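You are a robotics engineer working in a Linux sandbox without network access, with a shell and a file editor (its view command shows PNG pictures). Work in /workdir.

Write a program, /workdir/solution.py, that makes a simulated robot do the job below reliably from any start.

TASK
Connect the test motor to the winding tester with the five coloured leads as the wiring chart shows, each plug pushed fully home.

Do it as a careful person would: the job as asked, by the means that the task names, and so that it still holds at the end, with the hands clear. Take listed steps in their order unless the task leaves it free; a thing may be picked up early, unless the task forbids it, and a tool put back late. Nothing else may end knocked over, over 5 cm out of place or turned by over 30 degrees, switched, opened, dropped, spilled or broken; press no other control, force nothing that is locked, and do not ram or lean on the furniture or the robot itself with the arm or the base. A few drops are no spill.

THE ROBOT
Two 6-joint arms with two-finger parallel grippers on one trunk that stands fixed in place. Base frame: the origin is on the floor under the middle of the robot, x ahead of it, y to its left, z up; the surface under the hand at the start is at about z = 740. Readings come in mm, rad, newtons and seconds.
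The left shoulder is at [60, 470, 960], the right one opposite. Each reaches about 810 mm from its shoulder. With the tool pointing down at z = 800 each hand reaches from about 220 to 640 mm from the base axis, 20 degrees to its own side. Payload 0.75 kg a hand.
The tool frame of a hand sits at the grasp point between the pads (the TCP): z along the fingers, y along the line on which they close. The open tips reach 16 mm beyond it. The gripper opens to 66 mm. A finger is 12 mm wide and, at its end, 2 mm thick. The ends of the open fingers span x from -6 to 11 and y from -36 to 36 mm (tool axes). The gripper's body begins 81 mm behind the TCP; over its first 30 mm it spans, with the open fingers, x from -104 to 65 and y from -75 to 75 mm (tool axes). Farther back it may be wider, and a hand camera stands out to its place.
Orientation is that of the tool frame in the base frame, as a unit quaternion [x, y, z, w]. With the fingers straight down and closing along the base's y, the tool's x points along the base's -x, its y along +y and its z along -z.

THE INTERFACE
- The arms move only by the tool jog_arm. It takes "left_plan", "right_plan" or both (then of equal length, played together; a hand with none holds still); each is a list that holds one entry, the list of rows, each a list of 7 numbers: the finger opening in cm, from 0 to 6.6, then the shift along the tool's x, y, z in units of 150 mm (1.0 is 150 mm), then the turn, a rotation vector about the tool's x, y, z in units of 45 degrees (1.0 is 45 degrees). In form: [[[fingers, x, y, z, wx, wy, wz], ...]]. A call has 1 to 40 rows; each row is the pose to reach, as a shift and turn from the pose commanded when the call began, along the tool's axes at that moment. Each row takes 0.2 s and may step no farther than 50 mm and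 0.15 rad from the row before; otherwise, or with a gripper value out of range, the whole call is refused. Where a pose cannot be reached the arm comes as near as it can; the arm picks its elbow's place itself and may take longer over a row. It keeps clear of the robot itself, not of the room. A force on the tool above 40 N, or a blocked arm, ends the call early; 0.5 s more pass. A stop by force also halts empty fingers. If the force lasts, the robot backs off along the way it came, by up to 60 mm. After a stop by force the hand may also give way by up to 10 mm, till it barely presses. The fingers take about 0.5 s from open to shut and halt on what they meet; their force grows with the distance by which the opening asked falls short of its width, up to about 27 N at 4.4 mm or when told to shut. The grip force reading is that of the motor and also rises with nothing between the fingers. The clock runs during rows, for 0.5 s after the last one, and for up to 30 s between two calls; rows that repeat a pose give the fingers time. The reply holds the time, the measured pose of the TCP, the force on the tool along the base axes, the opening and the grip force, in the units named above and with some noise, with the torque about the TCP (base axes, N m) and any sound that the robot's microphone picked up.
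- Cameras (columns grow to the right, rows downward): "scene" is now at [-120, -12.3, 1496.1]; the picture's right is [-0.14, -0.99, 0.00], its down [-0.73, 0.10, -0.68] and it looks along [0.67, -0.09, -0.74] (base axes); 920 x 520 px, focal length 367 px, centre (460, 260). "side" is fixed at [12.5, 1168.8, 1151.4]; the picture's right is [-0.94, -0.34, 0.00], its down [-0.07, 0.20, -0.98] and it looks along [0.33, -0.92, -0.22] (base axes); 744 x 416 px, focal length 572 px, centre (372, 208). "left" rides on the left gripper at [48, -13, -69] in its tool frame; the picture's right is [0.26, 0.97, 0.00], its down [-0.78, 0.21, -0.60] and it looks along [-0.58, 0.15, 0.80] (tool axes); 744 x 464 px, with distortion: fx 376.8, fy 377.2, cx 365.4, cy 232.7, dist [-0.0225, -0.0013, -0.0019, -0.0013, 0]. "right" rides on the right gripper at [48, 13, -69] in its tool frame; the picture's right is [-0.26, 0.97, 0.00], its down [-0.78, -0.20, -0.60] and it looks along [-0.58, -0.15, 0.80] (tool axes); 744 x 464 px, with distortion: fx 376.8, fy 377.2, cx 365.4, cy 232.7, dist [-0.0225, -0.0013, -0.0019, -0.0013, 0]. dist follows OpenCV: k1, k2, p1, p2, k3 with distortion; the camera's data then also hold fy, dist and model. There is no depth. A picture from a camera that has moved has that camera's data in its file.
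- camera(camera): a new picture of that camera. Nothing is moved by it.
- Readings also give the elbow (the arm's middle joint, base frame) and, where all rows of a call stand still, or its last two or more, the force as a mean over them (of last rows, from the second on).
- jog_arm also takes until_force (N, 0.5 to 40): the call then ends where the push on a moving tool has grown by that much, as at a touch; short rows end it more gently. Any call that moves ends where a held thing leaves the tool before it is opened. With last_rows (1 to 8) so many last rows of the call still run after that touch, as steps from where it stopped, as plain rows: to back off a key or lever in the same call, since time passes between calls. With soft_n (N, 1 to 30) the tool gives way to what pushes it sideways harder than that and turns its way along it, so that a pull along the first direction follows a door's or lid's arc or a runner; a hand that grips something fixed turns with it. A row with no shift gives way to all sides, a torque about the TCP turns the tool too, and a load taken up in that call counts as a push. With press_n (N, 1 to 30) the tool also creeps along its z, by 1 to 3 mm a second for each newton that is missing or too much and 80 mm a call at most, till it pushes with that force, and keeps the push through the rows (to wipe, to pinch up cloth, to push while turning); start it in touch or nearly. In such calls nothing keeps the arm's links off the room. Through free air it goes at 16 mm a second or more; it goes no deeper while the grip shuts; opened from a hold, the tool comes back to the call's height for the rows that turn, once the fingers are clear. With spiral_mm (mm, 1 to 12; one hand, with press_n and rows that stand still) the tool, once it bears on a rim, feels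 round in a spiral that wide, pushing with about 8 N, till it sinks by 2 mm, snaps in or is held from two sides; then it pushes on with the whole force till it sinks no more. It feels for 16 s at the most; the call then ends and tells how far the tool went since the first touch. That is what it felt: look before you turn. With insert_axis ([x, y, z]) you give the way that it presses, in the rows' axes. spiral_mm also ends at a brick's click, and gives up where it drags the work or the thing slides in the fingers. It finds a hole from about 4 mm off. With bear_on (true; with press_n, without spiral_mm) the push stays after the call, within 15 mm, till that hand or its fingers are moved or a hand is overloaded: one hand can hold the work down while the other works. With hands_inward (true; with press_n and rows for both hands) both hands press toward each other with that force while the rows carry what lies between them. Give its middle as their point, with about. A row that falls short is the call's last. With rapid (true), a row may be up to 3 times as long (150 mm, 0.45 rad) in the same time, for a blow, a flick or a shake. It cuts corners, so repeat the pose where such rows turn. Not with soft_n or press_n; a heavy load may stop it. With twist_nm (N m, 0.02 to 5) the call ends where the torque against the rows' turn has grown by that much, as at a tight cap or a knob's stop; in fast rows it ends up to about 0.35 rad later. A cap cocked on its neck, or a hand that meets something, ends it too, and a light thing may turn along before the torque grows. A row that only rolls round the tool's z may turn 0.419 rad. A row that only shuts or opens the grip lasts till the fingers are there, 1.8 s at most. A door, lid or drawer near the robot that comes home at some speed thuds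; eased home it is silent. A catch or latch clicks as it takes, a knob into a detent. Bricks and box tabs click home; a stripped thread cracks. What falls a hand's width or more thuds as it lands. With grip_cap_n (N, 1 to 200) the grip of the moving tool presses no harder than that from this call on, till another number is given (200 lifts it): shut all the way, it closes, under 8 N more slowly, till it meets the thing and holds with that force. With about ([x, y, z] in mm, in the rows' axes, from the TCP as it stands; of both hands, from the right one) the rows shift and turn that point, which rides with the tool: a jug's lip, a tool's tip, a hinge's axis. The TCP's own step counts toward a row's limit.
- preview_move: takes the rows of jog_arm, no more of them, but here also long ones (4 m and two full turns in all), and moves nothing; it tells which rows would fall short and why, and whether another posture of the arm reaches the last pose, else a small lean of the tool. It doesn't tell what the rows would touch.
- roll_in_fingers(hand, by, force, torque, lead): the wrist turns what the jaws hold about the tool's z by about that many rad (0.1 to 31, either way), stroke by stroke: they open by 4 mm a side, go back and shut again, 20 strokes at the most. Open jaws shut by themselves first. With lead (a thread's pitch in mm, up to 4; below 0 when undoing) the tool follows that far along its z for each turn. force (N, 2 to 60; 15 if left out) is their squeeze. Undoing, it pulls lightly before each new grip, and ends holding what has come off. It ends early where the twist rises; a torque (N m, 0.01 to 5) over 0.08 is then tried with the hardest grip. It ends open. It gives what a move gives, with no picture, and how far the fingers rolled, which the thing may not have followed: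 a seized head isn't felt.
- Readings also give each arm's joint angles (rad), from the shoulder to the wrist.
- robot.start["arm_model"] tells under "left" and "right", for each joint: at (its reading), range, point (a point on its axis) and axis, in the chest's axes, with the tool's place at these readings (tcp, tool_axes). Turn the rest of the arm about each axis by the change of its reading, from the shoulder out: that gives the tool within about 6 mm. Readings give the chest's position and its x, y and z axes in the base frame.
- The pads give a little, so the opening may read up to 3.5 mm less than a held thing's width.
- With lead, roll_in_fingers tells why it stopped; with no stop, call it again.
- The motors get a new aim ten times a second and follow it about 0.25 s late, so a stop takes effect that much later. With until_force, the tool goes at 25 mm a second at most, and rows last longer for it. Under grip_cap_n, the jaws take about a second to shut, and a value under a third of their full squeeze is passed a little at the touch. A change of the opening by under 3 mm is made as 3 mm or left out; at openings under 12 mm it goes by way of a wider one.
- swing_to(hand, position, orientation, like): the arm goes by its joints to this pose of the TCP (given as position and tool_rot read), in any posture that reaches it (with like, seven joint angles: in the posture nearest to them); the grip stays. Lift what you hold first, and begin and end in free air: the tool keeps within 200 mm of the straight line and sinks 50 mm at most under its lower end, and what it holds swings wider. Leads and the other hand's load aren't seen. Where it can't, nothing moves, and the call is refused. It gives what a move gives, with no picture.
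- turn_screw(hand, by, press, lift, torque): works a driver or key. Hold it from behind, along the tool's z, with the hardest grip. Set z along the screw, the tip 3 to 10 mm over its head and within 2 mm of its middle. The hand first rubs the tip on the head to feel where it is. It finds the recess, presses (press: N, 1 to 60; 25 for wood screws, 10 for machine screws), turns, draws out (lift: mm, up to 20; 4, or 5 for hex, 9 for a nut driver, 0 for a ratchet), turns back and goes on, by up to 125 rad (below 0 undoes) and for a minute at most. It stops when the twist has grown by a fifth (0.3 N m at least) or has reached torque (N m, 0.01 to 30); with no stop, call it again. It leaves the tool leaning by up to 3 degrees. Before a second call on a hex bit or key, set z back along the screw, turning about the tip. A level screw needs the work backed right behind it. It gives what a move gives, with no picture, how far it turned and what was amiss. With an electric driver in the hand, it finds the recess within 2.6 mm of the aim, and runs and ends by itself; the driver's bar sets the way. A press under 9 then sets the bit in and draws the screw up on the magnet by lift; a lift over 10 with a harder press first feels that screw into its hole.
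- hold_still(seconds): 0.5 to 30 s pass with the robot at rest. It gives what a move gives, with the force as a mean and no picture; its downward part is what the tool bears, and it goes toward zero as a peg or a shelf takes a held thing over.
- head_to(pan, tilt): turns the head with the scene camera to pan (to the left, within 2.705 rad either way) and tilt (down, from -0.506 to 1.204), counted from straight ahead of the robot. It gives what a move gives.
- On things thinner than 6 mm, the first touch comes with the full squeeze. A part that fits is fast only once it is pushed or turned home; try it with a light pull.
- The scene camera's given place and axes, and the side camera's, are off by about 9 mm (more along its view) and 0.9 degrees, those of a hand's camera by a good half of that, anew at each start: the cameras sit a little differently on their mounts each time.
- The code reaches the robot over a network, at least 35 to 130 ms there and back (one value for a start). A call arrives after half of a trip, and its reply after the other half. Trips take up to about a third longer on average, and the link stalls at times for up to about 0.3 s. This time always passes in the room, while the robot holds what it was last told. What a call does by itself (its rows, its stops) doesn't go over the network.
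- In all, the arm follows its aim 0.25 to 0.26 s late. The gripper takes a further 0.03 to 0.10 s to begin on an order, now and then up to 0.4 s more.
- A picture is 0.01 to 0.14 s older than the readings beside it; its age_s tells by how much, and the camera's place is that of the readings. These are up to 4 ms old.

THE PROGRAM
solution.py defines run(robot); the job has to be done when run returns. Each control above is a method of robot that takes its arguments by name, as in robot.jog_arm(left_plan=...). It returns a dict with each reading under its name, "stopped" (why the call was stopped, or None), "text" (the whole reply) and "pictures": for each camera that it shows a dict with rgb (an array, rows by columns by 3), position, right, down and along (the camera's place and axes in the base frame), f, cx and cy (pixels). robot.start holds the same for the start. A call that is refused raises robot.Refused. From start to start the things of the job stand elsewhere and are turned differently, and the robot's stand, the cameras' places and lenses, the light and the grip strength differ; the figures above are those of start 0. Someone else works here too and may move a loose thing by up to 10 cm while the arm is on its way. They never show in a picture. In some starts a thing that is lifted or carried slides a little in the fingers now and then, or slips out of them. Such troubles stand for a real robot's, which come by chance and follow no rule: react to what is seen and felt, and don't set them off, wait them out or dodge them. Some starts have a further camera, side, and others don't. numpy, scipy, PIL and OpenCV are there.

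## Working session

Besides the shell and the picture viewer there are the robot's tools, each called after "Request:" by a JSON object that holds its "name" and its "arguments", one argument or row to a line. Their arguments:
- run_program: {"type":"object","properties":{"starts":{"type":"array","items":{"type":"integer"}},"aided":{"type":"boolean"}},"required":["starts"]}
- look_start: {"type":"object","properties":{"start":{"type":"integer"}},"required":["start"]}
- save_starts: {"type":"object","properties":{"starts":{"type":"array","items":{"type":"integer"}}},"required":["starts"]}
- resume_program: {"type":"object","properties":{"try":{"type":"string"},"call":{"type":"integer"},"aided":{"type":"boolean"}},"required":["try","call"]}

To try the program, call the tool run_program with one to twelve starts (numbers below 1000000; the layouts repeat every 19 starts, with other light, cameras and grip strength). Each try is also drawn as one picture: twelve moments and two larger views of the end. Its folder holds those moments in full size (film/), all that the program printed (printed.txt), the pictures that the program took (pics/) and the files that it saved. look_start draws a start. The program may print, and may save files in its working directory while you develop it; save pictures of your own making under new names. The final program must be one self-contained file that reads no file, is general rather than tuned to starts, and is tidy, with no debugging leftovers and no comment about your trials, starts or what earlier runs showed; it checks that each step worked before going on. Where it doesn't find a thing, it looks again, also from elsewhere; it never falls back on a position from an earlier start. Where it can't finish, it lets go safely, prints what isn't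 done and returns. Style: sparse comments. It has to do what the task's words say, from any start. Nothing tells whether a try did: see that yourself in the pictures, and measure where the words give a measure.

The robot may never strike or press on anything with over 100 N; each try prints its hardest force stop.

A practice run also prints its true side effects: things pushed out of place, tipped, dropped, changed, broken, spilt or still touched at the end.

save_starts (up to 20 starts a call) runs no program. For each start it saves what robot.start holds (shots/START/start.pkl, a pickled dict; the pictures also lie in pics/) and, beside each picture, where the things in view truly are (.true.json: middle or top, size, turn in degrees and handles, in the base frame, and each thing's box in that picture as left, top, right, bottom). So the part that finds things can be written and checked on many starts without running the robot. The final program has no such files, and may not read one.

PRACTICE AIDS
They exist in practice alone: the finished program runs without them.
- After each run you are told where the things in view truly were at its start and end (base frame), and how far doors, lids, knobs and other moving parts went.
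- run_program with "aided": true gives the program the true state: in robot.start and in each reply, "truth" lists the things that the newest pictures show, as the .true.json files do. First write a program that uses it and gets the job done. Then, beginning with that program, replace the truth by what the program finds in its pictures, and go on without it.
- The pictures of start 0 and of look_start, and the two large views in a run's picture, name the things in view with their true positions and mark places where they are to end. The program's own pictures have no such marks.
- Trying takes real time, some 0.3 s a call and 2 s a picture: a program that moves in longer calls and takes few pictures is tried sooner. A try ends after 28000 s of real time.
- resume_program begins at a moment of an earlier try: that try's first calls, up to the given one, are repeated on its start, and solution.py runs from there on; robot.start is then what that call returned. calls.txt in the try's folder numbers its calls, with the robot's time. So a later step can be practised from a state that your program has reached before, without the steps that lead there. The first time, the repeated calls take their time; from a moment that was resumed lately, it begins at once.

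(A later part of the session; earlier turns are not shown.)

```bash
cd /workdir && cat src/f_plug.py src/g_panel.py
```

```text
# A plug's frame lies in the front face of its six-sided body, x along the pin.
PIN, BODY, RELIEF, RADIUS = 18.0, 36.0, 11.0, 8.0
TABLE, LYING = 740.0, 746.9
# Each colour against the bench's green: log red/green and log blue/green.
TINTS = {"red": (1.3, 0.1), "yellow": (0.45, -1.1), "blue": (-0.2, 0.8), "green": (-0.6, -0.4), "black": None}
STEPS = {"red": (-0.8, 0.45, 0.35), "yellow": (-0.5, -0.2, 0.8), "blue": (0.45, 0.45, -0.75),
         "green": (0.7, -0.6, 0.4), "black": (0.2, 0.9, 0.35)}


def colour_maps(shot):
    """How much each pixel looks like each lead's colour, or like anything else but the bench, from 0 to 1."""
    if not hasattr(shot, "maps"):
        logs = np.log(shot.image + 5)
        tint = logs[..., ::2] - logs[..., 1:2]
        bench = (tint[..., 0] < -0.07) & (tint[..., 0] > -0.45) & (np.abs(tint[..., 1] + 0.12) < 0.2) & (shot.fingers == 0)
        bench &= logs[..., 1] > np.log(60)
        tint -= np.median(tint[bench], axis=0) if bench.sum() > 2000 else np.array([-0.2, -0.12], np.float32)
        level = np.median(logs[..., 1][bench]) if bench.sum() > 2000 else np.log(125)
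        small = cv2.resize(np.where(shot.fingers, np.float32(level), logs[..., 1]), None, fx=0.125, fy=0.125, interpolation=cv2.INTER_AREA)
        around = np.minimum(cv2.morphologyEx(small, cv2.MORPH_CLOSE, np.ones((17, 17))), level + 0.2)
        shade = cv2.resize(around, (shot.width, shot.height)) - logs[..., 1]
        shot.maps = {"other": np.clip((np.linalg.norm(cv2.blur(tint, (3, 3)), axis=2) - 0.14) / 0.06, 0, 1)}
        for name, way in TINTS.items():
            if way is None:
                grey = np.clip(1.6 - np.linalg.norm(tint - [0.2, 0.14], axis=2) / 0.15, 0, 1)
                value = np.clip((shade - 0.35) / 0.3, 0, 1) * grey
            else:
                along, across = np.moveaxis(tint @ (np.array([way, (way[1], -way[0])]).T / np.dot(way, way)), 2, 0)
                value = np.clip((along - 1.2 * np.abs(across) - 0.2) / 0.25, 0, 1)
            shot.maps[name] = (value * (shot.fingers == 0)).astype(np.float32)
    return shot.maps


def patch(us, vs):
    return np.array([(u, v, 0.0) for u in us for v in vs])


SHAPE = [(patch(np.linspace(-33, -3, 7), (-5.5, -2, 2, 5.5)), 0.8), (patch((-39, -42, -45), (0,)), 0.1),
         (patch((-49, -53), (0,)), 0.1), (patch(np.linspace(-33, -3, 7), (-11, 11)), -0.6),
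         (patch((3, 6), (-6, -3, 3, 6)), -0.3), (patch((-41, -46), (-8, 8)), -0.3)]


def spot_plug(shot, colour, centre, reach, hidden):
    """The best match to a plug lying on the bench within reach of a place: score and pose."""
    seen = colour_maps(shot)[colour] * (hidden == 0)
    grid = np.mgrid[-reach:reach:1.5, -reach:reach:1.5].transpose(1, 2, 0) + centre[:2]
    uv = shot.see(np.dstack([grid, np.full(grid.shape[:2], centre[2] + 2)]))
    ground = lookup(seen, uv) * shot.inside(uv, 0)
    thick = cv2.blur(ground, (7, 7))
    places = np.argwhere((thick > 0.6) & (thick >= cv2.dilate(thick, np.ones((3, 3))) - 0.15))
    if len(places) == 0:
        return 0.0, None
    places = places[np.argsort(-cv2.blur(ground, (13, 13))[tuple(places.T)], kind="stable")]
    places = places[::1 + len(places) // 1500]
    points = np.vstack([p for p, _ in SHAPE]) + [BODY / 2, 0, 0]
    weights = np.concatenate([np.full(len(p), w / len(p)) for p, w in SHAPE])
    best = 0.0, None
    for yaw in np.radians(np.arange(-180, 180, 6)):
        score = lookup(ground, (places[:, None] + apply(turn([0, 0, yaw]), points)[:, :2] / 1.5)[..., ::-1]) @ weights
        if score.max() > best[0]:
            best = float(score.max()), yawed([*grid[tuple(places[score.argmax()])], centre[2]], yaw) @ frame([BODY / 2, 0, 0])
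    return best


def plug_edges(colour):
    """The edge model of a plug of that colour."""
    angles = np.radians(np.arange(0, 360, 60))
    corners = RADIUS * np.c_[np.zeros(6), np.cos(angles), np.sin(angles)]
    faces = unit(corners + np.roll(corners, -1, 0))
    x = np.array([1.0, 0, 0])

    def model(eye):
        facing = faces @ eye > RADIUS * 0.87
        side = unit(np.cross(x, eye))
        parts = []

        def add(a, b, outward, want, weight, clear=0.0):
            points, tangents = outline([(a, b)], 1.3)
            tangents *= np.sign(np.cross(tangents, points - eye) @ outward)[:, None]
            keep = np.abs(points @ side) >= clear
            parts.append(np.c_[points, tangents, np.tile([*want, weight], (len(points), 1))][keep])

        for k in range(6):
            a, b = corners[k], corners[(k + 1) % 6]
            if facing[k] != facing[k - 1]:
                add(a - 1.5 * x, a - (BODY - 1.5) * x, a, STEPS[colour], 1.0)
            elif facing[k] and abs(a @ side) < 6:
                add(a - 1.5 * x, a - (BODY - 1.5) * x, side, (0, 0, 0), 0.7)
            for end, way, clear in ((0.0, 1, 2.8), (-BODY, -1, 5.5)):
                if facing[k] != (way * (eye[0] - end) > 0):
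                    add(0.9 * a + 0.1 * b + end * x, 0.1 * a + 0.9 * b + end * x, way * x, STEPS[colour], 2.0, clear)
        for s in (side, -side):
            add(1.8 * s + 2 * x, 1.8 * s + (PIN - 4) * x, s, (0, 0, 0), 0.1)
            add(4.1 * s - (BODY + 3) * x, 3.1 * s - (BODY + RELIEF - 1) * x, s, STEPS[colour], 0.4)
        add(PIN * x - 0.7 * side, PIN * x + 0.7 * side, x, (0, 0, 0), 1.5)
        rows = np.vstack(parts)
        return rows[:, :3], rows[:, 3:6], rows[:, 6:9], rows[:, 9]

    return model


def fit_lying(shot, colour, pose):
    """Refine the pose of a plug that was spotted on the bench."""
    model, guess = plug_edges(colour), inv(shot.pose) @ pose
    start = nudge(shot, model, guess, lattice((12, 21), (5, 13), (8, 5), None, None, (0.12, 7)), 2, shot.fingers)
    return Fit(shot, model, guess, [5, 5, 10, 0.08, 0.08, 0.1], (4, 3, 2.5), shot.fingers, start)


def tinted(shot, colour, pose):
    """How far the body of a plug at this pose in the camera shows its colour."""
    uv = shot.project(apply(pose, SHAPE[0][0] * [1, 0.8, 1]))
    seen = shot.inside(uv) & (lookup(shot.fingers, uv) == 0)
    return float(lookup(colour_maps(shot)[colour], uv)[seen].sum() / max(seen.sum(), 8))


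def fit_held(shot, colour, guess, slack):
    """Fit a plug in the fingers near a pose in the camera; slack 1 allows for creep, 3 for a slip."""
    model, start = plug_edges(colour), guess
    if slack > 1:
        start = nudge(shot, model, start, lattice((4 * slack, 17), (1.5, 3), (1.5 * slack, 3), (0.52, 3), (0.08 * slack, 5), (0.05, 3)), 3, shot.fingers)
    start = nudge(shot, model, start, lattice((2, 9), (1, 5), None, None, None, (0.03, 3)), 2, shot.fingers)
    fits = [Fit(shot, model, guess @ turn([roll, 0, 0]), [2 * slack, 1.5, slack, 0.15, 0.03 * slack, 0.04], (3, 2.5, 2.5), shot.fingers, start @ turn([roll, 0, 0]))
            for roll in (0, -0.35, 0.35)]
    return max(fits, key=lambda fit: fit.share + 0.05 * (fit is fits[0]))
# A panel's frame lies in its middle socket, x into the box and z up. Sockets are named from left to right.
SOCKET_HEIGHT, PITCH = 781.0, 40.0
TESTER = {"name": "tester", "sockets": ("L1", "L2", "L3", "T", "E"), "disc": 10.55, "seat": 1.5, "face": (118.9, -40.3, 33.85),
          "steps": np.array([(0.2, 1, 1), (0, 0.15, 1), (1, 0.7, 0.2), (1, 1, 1), (1, 0.35, 0.8)]), "bench": (-1, -0.3, -0.7),
          "solids": [((0, -120, -60), (170, 120, 35)), ((95, -120, 0), (170, 120, 84))]}
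MOTOR = {"name": "motor", "sockets": ("V", "U", "PE", "W", "PTC"), "disc": 10.7, "seat": -0.4, "face": (108.4, -40.0, 33.6),
         "steps": -np.ones((5, 3)), "bench": (0.6, 1, 0.7),
         "solids": [((0, -110, -60), (50, 110, 35)), ((45, -125, -60), (180, 115, 100))]}
SOCKET_Y = PITCH * np.arange(2.0, -3, -1)


def ring(radius, count):
    angles = (np.arange(count) + 0.5) * 2 * np.pi / count
    return radius * np.c_[np.zeros(count), np.cos(angles), np.sin(angles)]


def panel_edges(kind):
    """Edge rows of a panel: the rims of its discs, and the outline of its box."""
    rows = []
    for y, want in zip(SOCKET_Y, kind["steps"]):
        rim = ring(kind["disc"], 40)
        rows.append(np.c_[rim + [0, y, 0], unit(np.cross([1, 0, 0], rim)), np.tile([*want, 1.0], (len(rim), 1))])
    half, low, top = kind["face"]
    sides = [[(0, half, low + 6), (0, half, top - 3)], [(3, half, top), (35, half, top)],
             [(35, -half, top), (3, -half, top)], [(0, -half, top - 3), (0, -half, low + 6)]]
    for ends, want, weight in (([[(0, 8 - half, low), (0, half - 8, low)]], kind["bench"], 0.4), (sides, kind["bench"], 0.5),
                               ([[(0, half - 8, top), (0, 8 - half, top)]], (0, 0, 0), 0.1)):
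        points, tangents = outline(ends, 4)
        rows.append(np.c_[points, tangents, np.tile([*want, weight], (len(points), 1))])
    return np.vstack(rows)


def veil(shot, solids):
    """Mask of the fingers and of these boxes, each a pose with its lowest and highest corner."""
    mask = shot.fingers.copy()
    for pose, low, high in solids:
        seen = apply(inv(shot.pose) @ pose, np.stack(np.meshgrid(*zip(low, high)), -1).reshape(-1, 3))
        if seen[:, 2].min() > 10:
            cv2.fillConvexPoly(mask, cv2.convexHull(np.round(shot.project(seen)).astype(np.int32)), 255)
    return mask


class Panel:
    """A box with five sockets. plugged maps colours to sockets; home holds the colours that were seen fully in."""

    def __init__(self, kind):
        self.kind, self.name, self.rows = kind, kind["name"], panel_edges(kind)
        self.pose, self.known, self.plugged, self.home = None, False, {}, set()

    def socket(self, name):
        return frame([0, SOCKET_Y[self.kind["sockets"].index(name)], 0])

    def plugs(self, names=None):
        return [(self.pose @ self.socket(name), low, high) for name in (self.plugged.values() if names is None else names)
                for low, high in (((-BODY, -8, -8), (0, 8, 8)), ((-70, -4, -8), (-BODY, 4, 4)))]

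    def solids(self):
        return [(self.pose, low, high) for low, high in self.kind["solids"]] + self.plugs()

    def edges(self, eye):
        """The panel's edges that show from eye; from afar, the box's sides and the seated plugs count too."""
        half, afar = self.kind["face"][0], eye[2] > 150
        rows = self.rows[(np.abs(self.rows[:, 1]) < half - 1) | afar & (np.sign(self.rows[:, 1]) * eye[1] < half - 8)]
        seated = []
        for colour, name in self.plugged.items():
            centre = self.socket(name)[:3, 3] + [self.kind["seat"], 0, 0]
            start, ray = rows[:, :3] - centre, eye - rows[:, :3]
            nearest = start + ray * np.maximum(-(start * ray)[:, 1:].sum(1) / (ray[:, 1:] ** 2).sum(1), 0)[:, None]
            rows = rows[(np.linalg.norm(nearest[:, 1:], axis=1) > RADIUS + 1.5) | (nearest[:, 0] < -70)]
            if afar and colour in self.home:
                points, tangents, want, weight = plug_edges(colour)(eye - centre)
                seated.append(np.c_[points + centre, tangents, want, weight * 0.5][want.any(1) & (points[:, 0] < -3)][::3])
        rows = np.vstack([rows, *seated])
        return rows[:, :3], rows[:, 3:6], rows[:, 6:9], rows[:, 9]

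    def track(self, shot, pose, slack, hidden=()):
        """Fit the panel near a pose that may be off by slack (mm)."""
        mask, guess = veil(shot, hidden), inv(shot.pose) @ pose
        start = guess
        for size in (slack, 1.5):
            offsets = lattice((size, 13), (size, 9), (size * (size > 4), 3), (min(0.008 * size, 0.04), 3), None, (min(0.008 * size, 0.04), 5))
            start = nudge(shot, self.edges, start, offsets, 2.5, mask)
        return Fit(shot, self.edges, guess, np.repeat([slack, 0.006 * slack], 3), (4, 3, 3), mask, start)

    def search(self, shot, pose, reach, across, hidden=()):
        """The best match to the panel within reach (x, y, z, yaw) of a pose, and its score."""
        mask, view = veil(shot, hidden), inv(shot.pose) @ pose
        offsets = lattice(*((size, 1 + int(2 * size / step)) for size, step in zip(reach, (3, 4, 10))))
        found, score = max((match(shot, self.edges, view @ turn([0, 0, yaw]), offsets, across, mask)
                            for yaw in np.linspace(-reach[3], reach[3], 1 + int(50 * reach[3]))), key=lambda result: result[1])
        return shot.pose @ found, score

    def vacant(self, shot, name):
        """Whether the lower rim of a socket shows, which a plug would hide."""
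        rim = ring(self.kind["disc"], 40)[27:33]
        uv, normal = edge_normals(shot, inv(shot.pose) @ self.pose @ self.socket(name), rim, unit(np.cross([1, 0, 0], rim)))
        want = np.tile(self.kind["steps"][self.kind["sockets"].index(name)], (len(rim), 1))
        offset, strength = find_edges(shot, uv, normal, 3, want)
        return ((np.abs(offset) < 1.5) & (strength > 0.25)).sum() >= 5
```

```bash
cd /workdir && cat src/h_plan.py src/i_work.py
```

```text
LEAN = np.radians(32)
TRUNK = (np.eye(4), (-200, -700, 600), (178, 700, 835))
SEED = np.array([0.6, 0.3, 1.3, -0.5, 1.0, -1.8])


def up(height):
    return frame([0, 0, height])


def level(pose):
    return yawed(pose[:3, 3], heading(pose))


def middle(plug):
    return apply(plug, [-BODY / 2, 0, 0])


def hull(opening):
    """Points on the outside of a hand, in tool axes: fingers, rail, camera and the block behind."""
    points = []
    for back in np.linspace(0, 97, 15):
        for x in np.linspace(-4.8 - 0.35 * back, min(5 + 0.33 * back, 28), 2 + int(back / 12)):
            points += [(x, side * (opening / 2 + 1.8 + 0.43 * back), 16 - back) for side in (1, -1)]
    for xs, half, zs in (((-40, 28), 75, (-81, -111)), ((30, 65), 35, (-69, -111)), ((-104, -40), 24, (-84, -135))):
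        points += [(x, y, z) for x in np.linspace(*xs, 6) for y in np.linspace(-half, half, 1 + half // 6) for z in zs]
    return np.array(points)


def clearance(points, solids):
    gaps = [np.inf]
    for pose, low, high in solids:
        local = apply(inv(pose), points)
        gaps.append(np.linalg.norm(np.maximum(np.maximum(low - local, local - high), 0), axis=1).min())
    return min(gaps)


def posture(kin, pose):
    """Joints that reach a pose well inside their ranges with the wrist bent the usual way, or None."""
    for spin in (0, 2.0, 4.0):
        q, miss = kin.solve(pose, SEED + [0, 0, 0, 0, 0, spin], 40)
        room = np.minimum(q - kin.limits[:, 0], kin.limits[:, 1] - q)
        if miss < 0.5 and room.min() > 0.06 and q[4] > 0.2 and abs(q[3]) < 2.2:
            return q
    return None


class Grasp:
    """A way to take a lying plug: the tool's pose in the plug's frame, and the opening."""

    def __init__(self, opening=30.0, offset=0.0, lean=LEAN, roll=0.0, yaw=0.0, lift=0.0):
        axes = attitude(yaw, lean, roll)
        lowest = min(axes[2] @ [x, y, 16] for x in (-4.8, 5) for y in (opening / 2 + 1, -opening / 2 - 1))
        depth = (LYING - TABLE - lift + lowest) / axes[2, 2]
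        self.pose = frame([-15.3, offset, 0] - axes[:, 2] * depth, axes)
        self.opening = opening
        self.points = apply(self.pose, hull(opening))
        self.way = unit(axes @ (axes[2] * [1, 0, 1]))

    def at(self, plug, height=0.0):
        """The tool's pose that far above a plug, which stays between the fingers."""
        return plug @ frame(height * self.way) @ self.pose


FIRM = Grasp()


class Ground:
    """What lies around a plug, in the plug's frame, from one picture."""

    def __init__(self, shot, colour, plug):
        maps = colour_maps(shot)
        self.layers = {name: layer for name, layer in maps.items() if name != colour}
        for name, shadow in (("other", 7), ("black", 13)):
            if name != colour:
                own = cv2.dilate(maps[colour], cv2.getStructuringElement(cv2.MORPH_ELLIPSE, (shadow, shadow))) > 0.3
                self.layers[name] = (maps[name] * ~own).astype(np.float32)
        self.busy = cv2.blur(np.maximum.reduce([*self.layers.values(), (shot.fingers > 0).astype(np.float32)]), (3, 3))
        self.shot, self.plug, self.own = shot, plug, maps[colour]

    def sample(self, points, layer=None):
        uv = self.shot.see(apply(self.plug, np.asarray(points) - [0, 0, 3]))
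        return np.where(self.shot.inside(uv), lookup(self.busy if layer is None else self.layers[layer], uv), layer is None)

    def room(self):
        """Free width from the plug's axis to its left and right, where the fingers go."""
        widths = np.arange(9.5, 22)
        taken = [self.sample([patch(np.arange(-25, -7, 2), [side * w]) for w in widths]) for side in (1, -1)]
        return [np.append(widths[(t > 0.6).sum(1) >= 2], 22.0)[0] for t in taken]

    def straddle(self):
        """Opening and sideways offset that keep the fingers off the neighbours."""
        left, right = np.clip(np.array(self.room()) - 4.5, 10.5, 15)
        return left + right, (left - right) / 2

    def neighbour(self):
        """The colour that crowds the plug most."""
        points = patch(np.arange(-30, -2, 2), np.arange(-14, 15, 2))
        return max(TINTS, key=lambda name: self.sample(points, name).sum() if name in self.layers else -1)

    def cover(self):
        """The colour of a lead that lies across this plug or its cable, or None."""
        labels = cv2.connectedComponents(np.uint8(self.own > 0.25))[1]
        start = self.shot.see(apply(self.plug, [-4, 0, 3]))
        u, v = np.clip(start, 0, [self.shot.width - 1, self.shot.height - 1]).astype(int)
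        if not labels[v, u]:
            return None
        pixels = np.argwhere(labels == labels[v, u])[:, ::-1]
        end = pixels[np.linalg.norm(pixels - start, axis=1).argmax()] + lattice((4, 9), (4, 9))[:, :2]
        seen = {name: lookup(self.layers[name], end).mean() for name in TINTS if name in self.layers}
        return max(seen, key=seen.get) if max(seen.values()) > 0.12 else None

    def places(self, sign):
        """Poses nearby where the plug might be laid, the most promising first."""
        moves = lattice((80, 17), (80, 17))[:, :3]
        needs = np.vstack([patch(np.arange(-44, 16, 4), (-7, 0, 7)), patch(np.arange(-28, -3, 4), (-19, -15, -11, 11, 15, 19))])
        options = []
        for yaw in sign * np.radians(np.arange(10, 111, 10)):
            swing = wrap(yaw - heading(self.plug))
            pivot = frame([-BODY / 2, 0, 0]) @ turn([0, 0, swing]) @ frame([BODY / 2, 0, 0])
            clutter = self.sample(moves[:, None] + apply(pivot, needs)).sum(1)
            cost = 12 * clutter + np.linalg.norm(moves, axis=1) + np.maximum(moves[:, 0], 0) + 30 * abs(swing)
            options += [(cost[k], self.plug @ frame(moves[k]) @ pivot) for k in np.argsort(cost)[:120]]
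        return [pose for _, pose in sorted(options, key=lambda option: option[0]) if pose[0, 3] > 280]
class Trouble(Exception):
    pass


class Hand:
    """One arm with its camera: it takes the plugs on its side to its panel."""

    def __init__(self, robot, side, panel, panels):
        self.arm = Arm(robot, side)
        self.eye = Eye(self.arm)
        self.sign, self.panel, self.panels = self.arm.sign, panel, panels
        self.lying, self.mistaken = {}, []
        self.held = self.taken_from = None

    def solids(self):
        return [solid for panel in self.panels if panel.pose is not None for solid in panel.solids()]

    def go(self, *poses, **options):
        if not self.arm.move(*poses, **options):
            raise Trouble("the arm was stopped")

    def travel(self, *choices):
        """Go to the first of these poses that is within reach."""
        q = next((q for q in (posture(self.arm.kin, pose) for pose in choices) if q is not None), None)
        if q is None:
            raise Trouble("a place is out of reach")
        if not self.arm.follow([q]):
            raise Trouble("the arm was stopped")

    def lookout(self, x, y, yaw=90, z=1070):
        return frame([x, self.sign * y, z], attitude(self.sign * np.radians(yaw), LEAN))

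    def park(self, afresh=False):
        self.arm.opening = 66.0
        self.travel(self.lookout(370, 400))
        if afresh:
            self.arm.swing(self.lookout(370, 400))

    def rise(self):
        self.go(up(max(0, 880 - self.arm.pose[2, 3])) @ self.arm.pose, pace=25)

    def survey(self, wanted):
        """Look over the bench from one place after another, till these plugs have been seen."""
        scores = {}
        self.arm.opening = 66.0
        for count, (x, y, yaw) in enumerate([(370, 400, 90), (370, 270, 90), (430, 330, 60), (330, 130, 60), (400, 40, 30), (300, 330, 110)]):
            self.travel(*(self.lookout(x, y, yaw - less) for less in (0, 20, 40)))
            shot = self.eye.look()
            for colour in wanted:
                mask = veil(shot, self.solids() + [(pose, (-50, -12, -8), (5, 12, 8)) for name, pose in self.mistaken if name == colour])
                score, pose = spot_plug(shot, colour, np.array([380, self.sign * (y + 30), LYING]), 230, mask)
                note(self, "survey", colour=colour, score=score, plug=pose)  #dev
                if score > scores.get(colour, 0.5):
                    scores[colour], self.lying[colour] = score, pose
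            if count and all(scores.get(colour, 0) > 0.7 for colour in wanted):
                break

    def sight(self, colour, plug, reach):
        """Find a lying plug near where it was; gives the picture, or None."""
        shot = self.eye.look()
        score, pose = spot_plug(shot, colour, middle(plug), reach, veil(shot, self.solids()))
        fits = [fit_lying(shot, colour, start) for start in [pose] * (score > 0.35) + [plug] * (reach < 50)]
        fit = max((f for f in fits if tinted(shot, colour, f.pose) > 0.45), key=lambda f: f.count, default=None)
        note(self, "sight", colour=colour, score=score, plug=plug, fit=fit)  #dev
        if fit is None or fit.share < 0.3:
            del self.lying[colour]
            return None
        self.lying[colour] = level(shot.pose @ fit.pose)
        return shot

    def inspect(self, colour):
        """Hover over a plug and see how it lies."""
        for _ in range(5):
            if colour not in self.lying:
                self.survey([colour])
            if colour not in self.lying:
                break
            plug = self.lying[colour]
            yaw = np.clip(self.sign * heading(plug) if abs(wrap(heading(plug) - self.sign)) < 1.6 else 1.2, 0.3, 1.9)
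            self.arm.opening = 66.0
            self.travel(*(yawed([*middle(plug)[:2], LYING + 125], self.sign * (yaw + change)) @ frame([-28, 0, 0], attitude(0, LEAN))
                          for change in (0, -0.25, 0.25, -0.5, 0.5, -0.8, -1.2, -1.6)))
            shot = self.sight(colour, plug, 130)
            if shot is None:
                self.mistaken = self.mistaken[-2:] + [(colour, plug)]
            elif np.linalg.norm(middle(self.lying[colour]) - middle(plug)) < 25:
                return self.lying[colour], Ground(shot, colour, self.lying[colour])
        self.mistaken = []
        raise Trouble(f"the {colour} plug cannot be found")

    def can_take(self, plug, grasp, margin):
        points = apply(plug, grasp.points)
        return (clearance(points, self.solids() + [TRUNK]) > margin
                and all(posture(self.arm.kin, grasp.at(plug, z)) is not None for z in (0, 110)))

    def plan_shift(self, plug, ground):
        """An upright grasp and a place nearby from which the plug can then be taken firmly."""
        opening, offset = ground.straddle()
        lift = 4.0 if min(ground.room()) < 13 else 0.5
        grasps = [Grasp(min(opening, 24), offset * (roll == 0), np.radians(lean), np.radians(roll), yaw, lift * (roll == 0))
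                  for yaw in (0, np.pi) for roll in (0, 14, -14, 27, -27) for lean in (8, 0, -12)]
        places = ground.places(self.sign)[:400]
        for margin in (12, 5, 1):
            grasps_here = [grasp for grasp in grasps if self.can_take(plug, grasp, margin)]
            for place in places if grasps_here else []:
                if self.can_take(place, FIRM, 12):
                    for grasp in grasps_here:
                        if self.can_take(place, grasp, margin):
                            return grasp, place
        raise Trouble("there is no room to take a plug")

    def lower(self, plug, grasp):
        """Sink till the fingertips are at the bench; gives how far the tool stays off the grasp."""
        for height in (6.0, 2.0, -0.3, -0.8):
            self.go(grasp.at(plug, height), pace=10, free=height > 3)
            miss = apply(inv(plug), self.arm.pose[:3, 3]) - grasp.pose[:3, 3]
            note(self, "down", miss=miss)  #dev
            if miss[2] < 0.8 or self.arm.force[2] > 7 + max(height, 0):
                break
        return miss

    def take(self, colour, grasp):
        self.arm.opening = 50.0
        self.travel(grasp.at(self.lying[colour], 110))
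        for height, opening in ((36, 50.0), (18, 36.0)):
            self.arm.opening = opening
            self.go(grasp.at(self.lying[colour], height))
            if self.sight(colour, self.lying[colour], 30) is None:
                raise Trouble(f"the {colour} plug is not where it was")
        self.arm.grip(grasp.opening)
        miss = self.lower(self.lying[colour], grasp)
        if miss[2] > 5 or abs(miss[1]) > 5:
            raise Trouble(f"something kept the fingers from the {colour} plug")
        self.pinch(colour, grasp)

    def pinch(self, colour, grasp):
        """Shut the fingers on a plug and lift it."""
        arm, plug = self.arm, self.lying[colour]
        self.taken_from = up((arm.pose - grasp.at(plug))[2, 3]) @ plug, grasp
        arm.grip(0.0)
        self.held = inv(arm.pose) @ plug
        self.held[1, 3] -= apply(self.held, [-16, 0, 0])[1]
        self.go(grasp.at(plug, 25), pace=12)
        if not self.feel(colour, self.eye.look(), 3) or arm.gap > 16.5:
            raise Trouble(f"the {colour} plug sits badly in the fingers")

    def feel(self, colour, shot, slack):
        """Check that the plug is still in the fingers, and see how it sits there."""
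        if self.arm.gap < 9:
            note(self, "lost", colour=colour)  #dev
            self.lying.pop(colour, None)
            raise Trouble(f"the {colour} plug is not in the fingers")
        guess = inv(self.eye.mount) @ self.held
        fit = fit_held(shot, colour, guess, slack)
        if fit.share < 0.6 and slack < 3:
            fit = max(fit, fit_held(shot, colour, guess, 3), key=lambda f: f.share)
        note(self, "feel", colour=colour, fit=fit, guess=guess)  #dev
        if fit.share > 0.3:
            self.held = self.eye.mount @ fit.pose
        return fit.share > 0.3

    def lay(self, colour, place, opening):
        """Set the held plug down there and loosen the fingers."""
        origin, grasp = self.taken_from
        place = up((origin - place)[2, 3]) @ place
        self.go(grasp.at(place, 25))
        self.lower(place, grasp)
        self.lying[colour] = level(self.arm.pose @ (inv(grasp.pose) if self.held is None else self.held))
        self.arm.grip(opening)
        self.held = None

    def regrip(self, colour, grasp):
        """Lean over to the firm grasp with the plug loosely between the fingers, so that its lead cannot swing it back."""
        caged = Grasp(self.arm.opening)
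        plug = self.lying[colour] = up((self.arm.pose @ inv(grasp.pose) - self.lying[colour])[2, 3] - 1) @ self.lying[colour]
        start = self.arm.pose
        change = untwist(inv(start) @ caged.at(plug, 2))
        for share in (0.33, 0.67, 1):
            self.go(start @ twist(share * change), pace=10, free=False)
        if self.sight(colour, plug, 20) is None:
            raise Trouble(f"the {colour} plug is not where it was laid")
        self.lower(self.lying[colour], caged)
        self.pinch(colour, caged)

    def put_back(self, colour):
        """Lay whatever the fingers hold where it came from, and lift the hand."""
        if self.arm.opening == 0 and self.arm.gap > 1.5:
            plug, grasp = self.taken_from
            if np.linalg.norm(self.arm.pose[:3, 3] - grasp.at(plug, 25)[:3, 3]) > 40:
                self.rise()
                self.travel(grasp.at(plug, 120), grasp.at(plug, 100))
            self.lay(colour, plug, grasp.opening)
        self.held = None
        self.arm.grip(max(self.arm.opening, 24))
        self.rise()

    def fetch(self, colour, patient):
        """Take a plug firmly; one that lies awkwardly is first carried to a better place."""
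        for shifts in range(3):
            plug, ground = self.inspect(colour)
            grasp, crowded = Grasp(*ground.straddle()), min(ground.room()) < 13
            note(self, "ground", room=ground.room(), gap_to=clearance(apply(plug, grasp.points), self.solids()))  #dev
            if patient and crowded and ground.neighbour() not in self.panel.plugged:
                raise Trouble(f"the {ground.neighbour()} lead is in the way of the {colour} plug")
            if (shifts or not crowded) and self.can_take(plug, grasp, 6):
                self.take(colour, grasp)
            else:
                grasp, place = self.plan_shift(plug, ground)
                note(self, "shift", plug=plug, place=place, grasp=grasp.pose)  #dev
                self.take(colour, grasp)
                self.lay(colour, place, 22.0)
                if grasp.pose[0, 0] < 0:
                    self.rise()
                    continue
                self.regrip(colour, grasp)
            return self.go(FIRM.at(self.taken_from[0] @ frame([-25, 0, 0]), 135))
        raise Trouble(f"the {colour} plug could not be laid clear")

    def aimed(self, socket, roll, tip, rise=0.0):
        """The tool pose that holds the plug on a socket's axis with its tip that deep."""
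        held = FIRM.pose @ (inv(FIRM.pose) if self.held is None else self.held)
        x = held[:3, 0]
        y = unit(np.cross([0, 0, 1], x))
        return socket @ turn([roll, 0, 0]) @ frame([tip - PIN, 0, rise]) @ inv(frame(held[:3, 3], np.c_[x, y, np.cross(x, y)])) @ FIRM.pose

    def choose_roll(self, name):
        """The roll about a socket's axis that suits the arm best."""
        socket, options = self.panel.pose @ self.panel.socket(name), []
        for roll in self.sign * np.radians(np.arange(-45, 31, 5)):
            pose = self.aimed(socket, roll, PIN)
            q = posture(self.arm.kin, pose)
            if q is not None and posture(self.arm.kin, self.aimed(socket, roll, -35, 120)) is not None:
                near = clearance(apply(pose, hull(24)), self.panel.plugs(names=set(self.panel.plugged.values()) - {name}))
                options.append(((roll / 0.5) ** 2 + 7 * max(0, 0.5 - q[4]) + 14 * max(0, q[1] - 1.05) + max(0, 3 - near), roll))
        if not options:
            raise Trouble(f"socket {name} is out of reach")
        return min(options)[1]

    def needs_free(self, name):
        """The sockets whose plugs would be in the fingers' way at this one."""
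        points = apply(self.aimed(self.panel.pose @ self.panel.socket(name), self.choose_roll(name), PIN), hull(24))
        return {other for other in self.panel.kind["sockets"] if other != name and clearance(points, self.panel.plugs(names=[other])) < 3}

    def view_panel(self, name):
        """Look down on the panel from above a socket, and find it anew; gives the picture and the roll."""
        panel = self.panel
        for _ in range(3):
            roll, socket = self.choose_roll(name), panel.pose @ panel.socket(name)
            above = self.aimed(socket, roll, -35, 120)

            def off_row(pose):
                return abs(unit(apply(inv(pose @ self.eye.mount), socket[:3, 3]))[1] + 0.36)

            self.travel(*sorted((above @ turn([0, tilt, 0]) for tilt in np.arange(0, 0.33, 0.04)), key=off_row))
            shot = self.eye.look()
            pose, _ = panel.search(shot, panel.pose, (60, 60, 10, 0.12), 3, self.in_hand())
            fit = panel.track(shot, pose, 7, self.in_hand())
            note(self, "view", fit=fit, roll=roll, panel=panel.pose)  #dev
            panel.known = fit.share > 0.45 and fit.count > 100
            if not panel.known:
                break
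            moved = np.linalg.norm((shot.pose @ fit.pose - panel.pose)[:2, 3])
            panel.pose = shot.pose @ fit.pose
            if moved < 15 and fit.share > 0.55:
                return shot, roll
        panel.known = False
        raise Trouble(f"the {panel.name} is not where it was")

    def seating(self, shot, colour, name):
        """How far a plug stands out of its socket (mm), or None where it is not there."""
        model, guess = plug_edges(colour), inv(shot.pose) @ self.panel.pose @ self.panel.socket(name)
        start = nudge(shot, model, guess @ frame([-7, 0, 0]), lattice((10, 41), (1, 3), None, (0.26, 2)), 1.5, shot.fingers)
        fit = Fit(shot, model, start, [2, 1, 0.7, 0.3, 0.02, 0.02], (3, 2.5), shot.fingers)
        out = self.panel.kind["seat"] - (inv(guess) @ fit.pose)[0, 3]
        note(self, "check", colour=colour, fit=fit, out=out, tint=tinted(shot, colour, fit.pose))  #dev
        return out if fit.share > 0.3 and tinted(shot, colour, fit.pose) > 0.4 else None

    def in_hand(self):
        if self.held is None:
            return []
        plug = self.arm.pose @ self.held
        return [(plug, (-BODY, -8, -8), (0.5, 8, 8)), (plug, (0, -2.6, -2.6), (PIN + 0.5, 2.6, 2.6))]
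```

```bash
cd /workdir && cat src/j_insert.py src/z_run.py dev/log.py dev/brief.py build.py dev/ed.py
```

```text
SEATED = 1.7
MAX_LAG = 77.0
ROCKING = [(0, 0), (0, 1), (0, -1), (0, 1), (0, -1), (0, 0)]


class Insertion:
    """Brings the plug in a hand into a socket, by the hand's camera."""

    def __init__(self, hand, colour, name):
        self.hand, self.arm, self.colour, self.name = hand, hand.arm, colour, name
        self.offset = hand.panel.socket(name)
        self.bias, self.tip = np.zeros(3), np.array([-35.0, 0, 120])
        self.snapped, self.out = False, PIN

    def look(self, slack=3):
        hand = self.hand
        shot = hand.eye.look()
        if not hand.feel(self.colour, shot, 1) and self.tip[0] < -3:
            raise Trouble(f"the {self.colour} plug sits badly in the fingers")
        fit = hand.panel.track(shot, self.panel, slack, hand.in_hand())
        if fit.share > 0.35:
            self.panel = shot.pose @ fit.pose
        self.tip = apply(inv(self.panel @ self.offset) @ self.arm.pose @ hand.held, [PIN, 0, 0])
        note(hand, "aim", fit=fit, tip=self.tip, panel=self.panel, name=self.name)  #dev
        return fit.share > 0.35

    def goal(self, tip, rise=0.0):
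        return self.hand.aimed(self.panel @ self.offset @ frame(self.bias), self.roll, tip, rise)

    def check_grip(self):
        plug = FIRM.pose @ self.hand.held
        if not -6 < plug[0, 3] < 7 or abs(plug[2, 0]) > 0.2 or apply(plug, [-16, 0, 0])[2] < -3.5:
            raise Trouble(f"the {self.colour} plug has slid in the fingers")

    def approach(self):
        shot, self.roll = self.hand.view_panel(self.name)
        self.panel = self.hand.panel.pose
        self.hand.feel(self.colour, shot, 3)
        for tip, rise in ((-20, 45), (-11, 0)):
            self.check_grip()
            self.hand.go(self.goal(tip, rise))
            if not self.look(6):
                raise Trouble(f"socket {self.name} cannot be seen")

    def align(self):
        """Creep up to the socket till the tip is on its axis."""
        for k in range(12):
            self.check_grip()
            self.hand.go(self.goal(-10 if self.tip[0] > -3 else -6.5 if self.tip[0] < -8 else min(self.tip[0] + 3.2, -1.5)), pace=10)
            self.look()
            if self.tip[0] > -4.5 and self.off_axis() < 1 + 0.08 * k:
                return

    def off_axis(self):
        return np.linalg.norm((self.tip - self.bias)[1:])

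    def wound(self, tip, force, rock):
        """The joint aim for that depth and tilt, wound up to push along the axis with that force."""
        arm, axis = self.arm, self.panel[:3, 0]
        pin = self.panel @ self.offset @ turn([self.roll, 0, 0]) @ frame([8, 0, 0])
        q = arm.kin.solve(pin @ turn(np.radians([*rock, 0])) @ inv(pin) @ self.goal(tip), arm.q)[0]
        pose, J = arm.kin.jacobian(q)
        way = np.linalg.lstsq(J, np.r_[axis, 0, 0, 0], rcond=None)[0] * (1 if force >= 0 else -1)
        rest = q + arm.sag + (arm.band[1] - arm.sag) * np.tanh(8 * way / np.abs(way).max())
        strain = J.T @ np.r_[axis, np.cross(pose[:3, :3] @ self.hand.held[:3, 3], axis)] / STIFFNESS
        while force > 0 and np.linalg.norm(arm.kin.pose(rest + force * strain)[:3, 3] - arm.pose[:3, 3]) > MAX_LAG:
            force -= 0.2
        return rest + force * strain

    def press(self, tip, force, rock=0.0):
        """Push, rocking the plug by that many degrees so that it does not bind."""
        arm = self.arm
        corners = [arm.aim] + [self.wound(tip, force, (a * rock, b * rock)) for a, b in (ROCKING if rock else [(0, 0)])]
        done = arm.send([q for a, b in zip(corners, corners[1:]) for q in arm.steps(a, b, 14) + [b]])
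        self.snapped |= "snap" in (arm.reply.get("heard") or "")
        note(self.hand, "press", force=float(force), lag=np.linalg.norm(arm.kin.pose(arm.aim)[:3, 3] - arm.pose[:3, 3]))  #dev
        self.look()
        return done

    def enter(self):
        """Push gently; True once the pin is in the hole."""
        force, depth = 0.0, self.tip[0]
        while depth < 3 and force < 7 and self.press(depth + 1.8, force, float(force > 2)):
            if self.tip[0] < 1 and self.off_axis() > 2.8:
                return False
            force += 1.5 * (self.tip[0] < depth + 0.6)
            depth = max(depth, self.tip[0])
        return depth >= 3

    def drive(self):
        """Push harder and harder; True once the plug is home."""
        force, seated = 3.0, 0
        for k in range(14):
            depth = self.tip[0]
            done = self.press(depth + (4 if depth < 9 else 2), force, 0 if self.snapped else min(1.5 + 0.2 * k, 3))
            self.out = PIN + self.hand.panel.kind["seat"] - self.tip[0]
            if self.out < -5:
                break
            seated = seated + 1 if self.out < SEATED + self.snapped else 0
            if seated > 1 or seated and self.snapped and (self.out < 0.7 or not done):
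                return True
            force = min(force + (2 if self.tip[0] < depth + 3 or force < 7 else 0), 22)
        return False

    def relax(self, unloaded):
        self.panel = unloaded
        self.hand.go(self.goal(self.tip[0]), pace=15, free=False)

    def withdraw(self):
        for force in (0, -3, -6, -9, -12):
            if self.tip[0] > 1:
                self.press(self.tip[0] - 4, force - 0.1, 1.5)
        self.hand.go(self.goal(-10), pace=8)

    def release(self):
        hand = self.hand
        self.arm.grip(24.0)
        clear = [self.goal(self.tip[0] - 3, 25), self.goal(self.tip[0] - 23, 60)]
        hand.held, hand.panel.plugged[self.colour] = None, self.name
        hand.lying.pop(self.colour, None)
        hand.go(*clear, pace=15)

    def seat(self):
        """Push the plug home and let go of it, or else draw it back; True if it is left in the socket."""
        unloaded = self.panel
        try:
            stays = self.enter() and self.drive() or self.snapped
            self.relax(unloaded)
            if not stays:
                self.withdraw()
                return False
        except Trouble:
            if self.tip[0] < 3:
                raise
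            self.relax(unloaded)
        self.release()
        return True

    def insert(self):
        self.approach()
        for lift in (0, 0, 1.2, -1.2, 2.2, -2.2):
            self.bias = apply(turn([self.roll, 0, 0]), [0, 0, lift])
            self.align()
            if self.seat():
                return
            self.look(6)
        raise Trouble(f"the {self.colour} plug did not go into {self.name}")

    def push_again(self):
        """Take hold of a plug that stands out of its socket, and push it home."""
        hand, out, self.snapped = self.hand, self.out, False
        self.roll, self.panel, self.tip[0] = hand.choose_roll(self.name), hand.panel.pose, PIN - out
        self.arm.opening = 32.0
        for rise in (60, 25, 8, 0):
            hand.go(self.goal(self.tip[0], rise), pace=20)
            shot = hand.eye.look()
            fit = hand.panel.track(shot, self.panel, 6)
            if fit.share > 0.35:
                self.panel = shot.pose @ fit.pose
        self.arm.grip(0.0)
        hand.held = inv(self.arm.pose) @ self.panel @ self.offset @ turn([self.roll, 0, 0]) @ frame([-out, 0, 0])
        unloaded = self.panel
        try:
            hand.feel(self.colour, hand.eye.look(), 3)
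            self.drive()
        finally:
            self.relax(unloaded)
            self.release()
CHART = {"red": ("L1", "U"), "yellow": ("L2", "V"), "blue": ("L3", "W"), "black": ("T", "PTC"), "green": ("E", "PE")}
ATTEMPTS = 6


class Job:
    """One end of one lead."""

    def __init__(self, hand, colour, name):
        self.hand, self.panel, self.colour, self.name = hand, hand.panel, colour, name
        self.failures, self.needs_free, self.insertion = 0, hand.needs_free(name), None

    @property
    def done(self):
        return self.colour in self.panel.home

    def seen_home(self):
        """See whether the plug is home, from two places if need be."""
        hand, panel, insertion = self.hand, self.panel, self.insertion
        hand.arm.opening = 66.0
        panel.home.discard(self.colour)
        for name in (self.name, panel.kind["sockets"][1 if self.name == panel.kind["sockets"][2] else 2]):
            shot, _ = hand.view_panel(name)
            out = hand.seating(shot, self.colour, self.name)
            if out is not None:
                insertion.out = out
            elif panel.vacant(shot, self.name):
                del panel.plugged[self.colour]
                raise Trouble(f"the {self.colour} plug is out of its socket")
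            if insertion.out < (3.5 if insertion.snapped else 2.3):
                panel.home.add(self.colour)
                break
        return self.done

    def check(self):
        if not self.seen_home():
            raise Trouble(f"the {self.colour} plug stands out by {self.insertion.out:.0f} mm")

    def attempt(self):
        if self.colour not in self.panel.plugged:
            self.hand.fetch(self.colour, patient=self.failures == 0)
            self.insertion = Insertion(self.hand, self.colour, self.name)
            self.insertion.insert()
        elif self.seen_home():
            return
        else:
            self.insertion.push_again()
        self.check()


def find_panel(robot, hand):
    """Spot a hand's panel with the head's camera, and make sure of it from close by."""
    panel = hand.panel
    for pan in (None, 0.0, 0.3, -0.3):
        if pan is not None:
            robot.head_to(pan=pan, tilt=0.8)
        scene = Shot(robot.camera(camera="scene")["pictures"]["scene"])
        pose, score = panel.search(scene, frame([540, hand.sign * 140, SOCKET_HEIGHT]), (130, 240, 0, 0.42), 1.5)
        note(hand, "scene", score=score, plug=pose)  #dev
        if score > 0.15:
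            panel.pose = pose
            try:
                hand.view_panel(panel.kind["sockets"][2])
            except Trouble as trouble:
                print(trouble)
            hand.park()
        if panel.known:
            return
    raise Trouble(f"the {panel.name} cannot be found")


def next_job(jobs):
    left = [job for job in jobs if not job.done and job.failures < ATTEMPTS]
    return min(left, key=lambda job: job.failures + 2.5 * any(job.name in other.needs_free for other in left), default=None)


def recover(robot, job):
    """Lay down what the hand holds and get it clear."""
    for tries in range(4):
        try:
            if tries > 1:
                job.hand.arm.grip(30.0)
            job.hand.put_back(job.colour)
            return job.hand.park(afresh=True)
        except (Trouble, robot.Refused) as trouble:
            print(f"{job.name}: {trouble}")
    raise Trouble("an arm cannot get clear")


def carry_out(robot, job, step, park=True):
    note(job.hand, "job", colour=job.colour, name=job.name, needs=job.needs_free)  #dev
    if not job.panel.known:
        find_panel(robot, job.hand)
    try:
        step()
        if park:
            job.hand.park()
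    except (Trouble, robot.Refused) as trouble:
        print(f"{job.name}: {trouble}")
        note(job.hand, "trouble", why=str(trouble))  #dev
        job.failures += 1
        recover(robot, job)


def prepare(robot, hands):
    """Find the boxes and the plugs; gives the jobs, the farthest lead first."""
    for hand in hands:
        hand.arm.swing(hand.lookout(370, 400))
        hand.eye.look()
    for hand in hands:
        find_panel(robot, hand)
    for hand in hands:
        hand.survey(list(CHART))
        hand.park()
    order = sorted(CHART, key=lambda c: -sum(h.lying[c][0, 3] if c in h.lying else 0 for h in hands))
    return [Job(hand, colour, name) for colour in order for hand, name in zip(hands, CHART[colour])]


def work(robot, hands, jobs):
    while job := next_job(jobs):
        carry_out(robot, job, job.attempt)
        if next_job(jobs) is None:
            for hand in hands:
                for job in jobs:
                    if job.hand is hand and job.done:
                        carry_out(robot, job, job.check, park=False)
                hand.park()


def run(robot):
    robot = Tap(robot)  #dev
    panels = [Panel(TESTER), Panel(MOTOR)]
    hands = [Hand(robot, side, panel, panels) for side, panel in zip(("left", "right"), panels)]
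    robot.hands = hands  #dev
    try:
        jobs = prepare(robot, hands)
        jobs = pick(jobs)  #dev
        work(robot, hands, jobs)
    except (Trouble, robot.Refused) as trouble:
        print(f"Giving up: {trouble}")
    missing = [f"{colour} to {panel.name} {name}" for colour, names in CHART.items()
               for panel, name in zip(panels, names) if colour not in panel.home]
    print("Not done: " + ", ".join(missing) if missing else "All ten plugs are home.")
import pickle, time
def say(*a):
    with open('notes.txt','a') as f: print(*a,file=f)
np.set_printoptions(precision=1, suppress=True, linewidth=200)
class Tap:
    def __init__(s,robot): s.r=robot; s.start=robot.start; s.Refused=robot.Refused; s.log=[]; s.n=0; s.truth=None; s.heard=None; s.hands=[]
    def __getattr__(s,name):
        f=getattr(s.r,name)
        def g(**k):
            o=f(**k); s.n+=1
            if 'truth' in o and name=='camera': s.truth=o['truth']
            if o.get('heard') or o.get('stopped'): say(s.n,'   !!',o.get('heard'),o.get('stopped'))
            s.log.append((name,s.n,k,{a:b for a,b in o.items() if a not in('pictures','text')},{c:{a:b for a,b in p.items() if a!='rgb'} for c,p in o.get('pictures',{}).items()}))
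            return o
        return g
    def note(s,tag,**k): s.log.append(('note',s.n,tag,k))
    def save(s): pickle.dump(({a:b for a,b in s.start.items() if a!='pictures'},s.log),open('log.pkl','wb'))
def state(h):
    A=h.arm
    return dict(side=A.side,q=A.q,aim=A.aim,pose=A.pose,gap=A.gap,opening=A.opening,sag=A.sag.copy(),band=A.band.copy(),mount=h.eye.mount,held=h.held,lying=dict(h.lying),ppose=h.panel.pose,home=dict(h.panel.plugged))
def note(h,tag,**k):
    R=h.arm.robot; out=[]
    for a,b in list(k.items()):
        if isinstance(b,Fit): k[a]=dict(pose=b.pose,share=b.share,count=b.count); out.append('%.2f/%d'%(b.share,b.count))
        elif isinstance(b,np.ndarray) and b.shape==(4,4):
            if a not in('guess','panel') or tag=='view': out.append('%s %s %.0f'%(a,b[:3,3].round(),np.degrees(heading(b))))
        elif isinstance(b,float): out.append('%s %.2f'%(a,b))
        else: out.append(str(np.round(b,1)) if isinstance(b,(list,np.ndarray)) else str(b))
    if tag=='feel' and k['fit']:
        H=FIRM.pose@h.eye.mount@k['fit']['pose']; d=untwist(H); out.append('%s %s gap %.1f'%(d[:3],np.degrees(d[3:]).round(),h.arm.gap))
    if tag in('down','press'): out.append('F %s'%h.arm.force.round())
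    say(R.n,h.arm.side[0],tag,*out)
    R.note(tag,**{**state(h),**k},all=[state(x) for x in R.hands])
def pick(jobs): return jobs
TAPS=[]
_init=Tap.__init__
def _i(s,r): _init(s,r); TAPS.append(s)
Tap.__init__=_i
_run=run
def run(robot):
    try: _run(robot)
    finally: TAPS[-1].save()
"""one line per job"""
import sys,re,glob
def vec(l): return re.sub(r'\s+',' ',l[l.index('['):l.index(']')+1]).replace('[ ','[').replace(' ]',']')
for pat in sys.argv[1:]:
  for run in sorted(glob.glob(f'/workdir/runs/{pat}*'),key=lambda s:int(s.split('start')[-1])):
    print('==',run.split('/')[-1]); line=''; F=None; first=False; n=0; outs=[]
    for l in open(run+'/notes.txt'):
        w=l.split(); tag=w[2] if w[1] in 'lr' else '!!'
        if tag=='job':
            if line: print(line,end='; ' if len(line)<32 else '\n')
            line=f'{w[0]} {w[1]} {w[3]}>{w[4]}'; F=None; n=0; continue
        if tag in('survey','view','sight','scene'):
            if tag=='sight' and 'None' in l: line+=' MISS@'+w[0]
            if tag=='view' and ('None' in l or float(w[3].split('/')[0])<0.55): line+=' VIEW'+w[3]+'@'+w[0]
            continue
        if tag=='ground':
            r=[float(x) for x in re.findall(r'\d+\.?\d*',vec(l))]
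            if min(r)<16: line+=' room'+vec(l)
            first=True
        elif tag=='shift': line+=' shift@'+w[0]; first=False
        elif tag=='down': pass
        elif tag=='feel':
            if first:
                v=[float(x) for x in re.findall(r'-?\d+\.?\d*',l[l.index('['):])]; first=False
                if abs(v[0])>3 or abs(v[2])>2.5 or abs(v[4])>5: line+=' held x%.1f z%.1f p%.0f g%.1f'%(v[0],v[2],v[4],v[6])
        elif tag=='aim': n+=1
        elif tag=='press':
            f=float(w[4])
            if F is None or (F!=0 and f==0): line+=f' |{n}'; n=0
            F=f; lag=float(w[6]); 
            if line.endswith('SNAP'): line+=' F%.0f lag%.0f n%d'%(F,lag,n)
        elif tag=='check': line+=' out'+w[6]+('' if float(w[4].split('/')[0])>0.4 and float(w[8])>0.6 else '(%s %s)'%(w[4],w[8]))
        elif tag=='!!': line+=' SNAP' if 'snap None' in l else ' <%s@%s>'%(' '.join(w[2:12]),w[0])
        else: line+=' <'+l.strip()+'>'
    print(line); print(open(run+'/printed.txt').read()[-200:].strip().split('\n')[-1])
import sys,glob
parts=[open(f).read() for f in sorted(glob.glob('/workdir/src/[a-z]_*.py'))]
dev=len(sys.argv)>1
text='\n\n'.join(parts)
if dev: text+='\n\n'+open('/workdir/dev/log.py').read()+''.join(open(f).read() for f in sys.argv[2:])
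else: text=''.join(l for l in text.splitlines(True) if not l.rstrip().endswith('#dev'))
open('/workdir/solution.py','w').write(text)
compile(text,'solution.py','exec')
def sub(p,a,b,n=1):
    p='/workdir/src/'+p; s=open(p).read(); assert s.count(a)>=1,(p,a); open(p,'w').write(s.replace(a,b,n))
def cut(p,a,b,new):
    p='/workdir/src/'+p; s=open(p).read(); i=s.index(a); j=s.index(b,i) if b else len(s); open(p,'w').write(s[:i]+new+s[j:])
```

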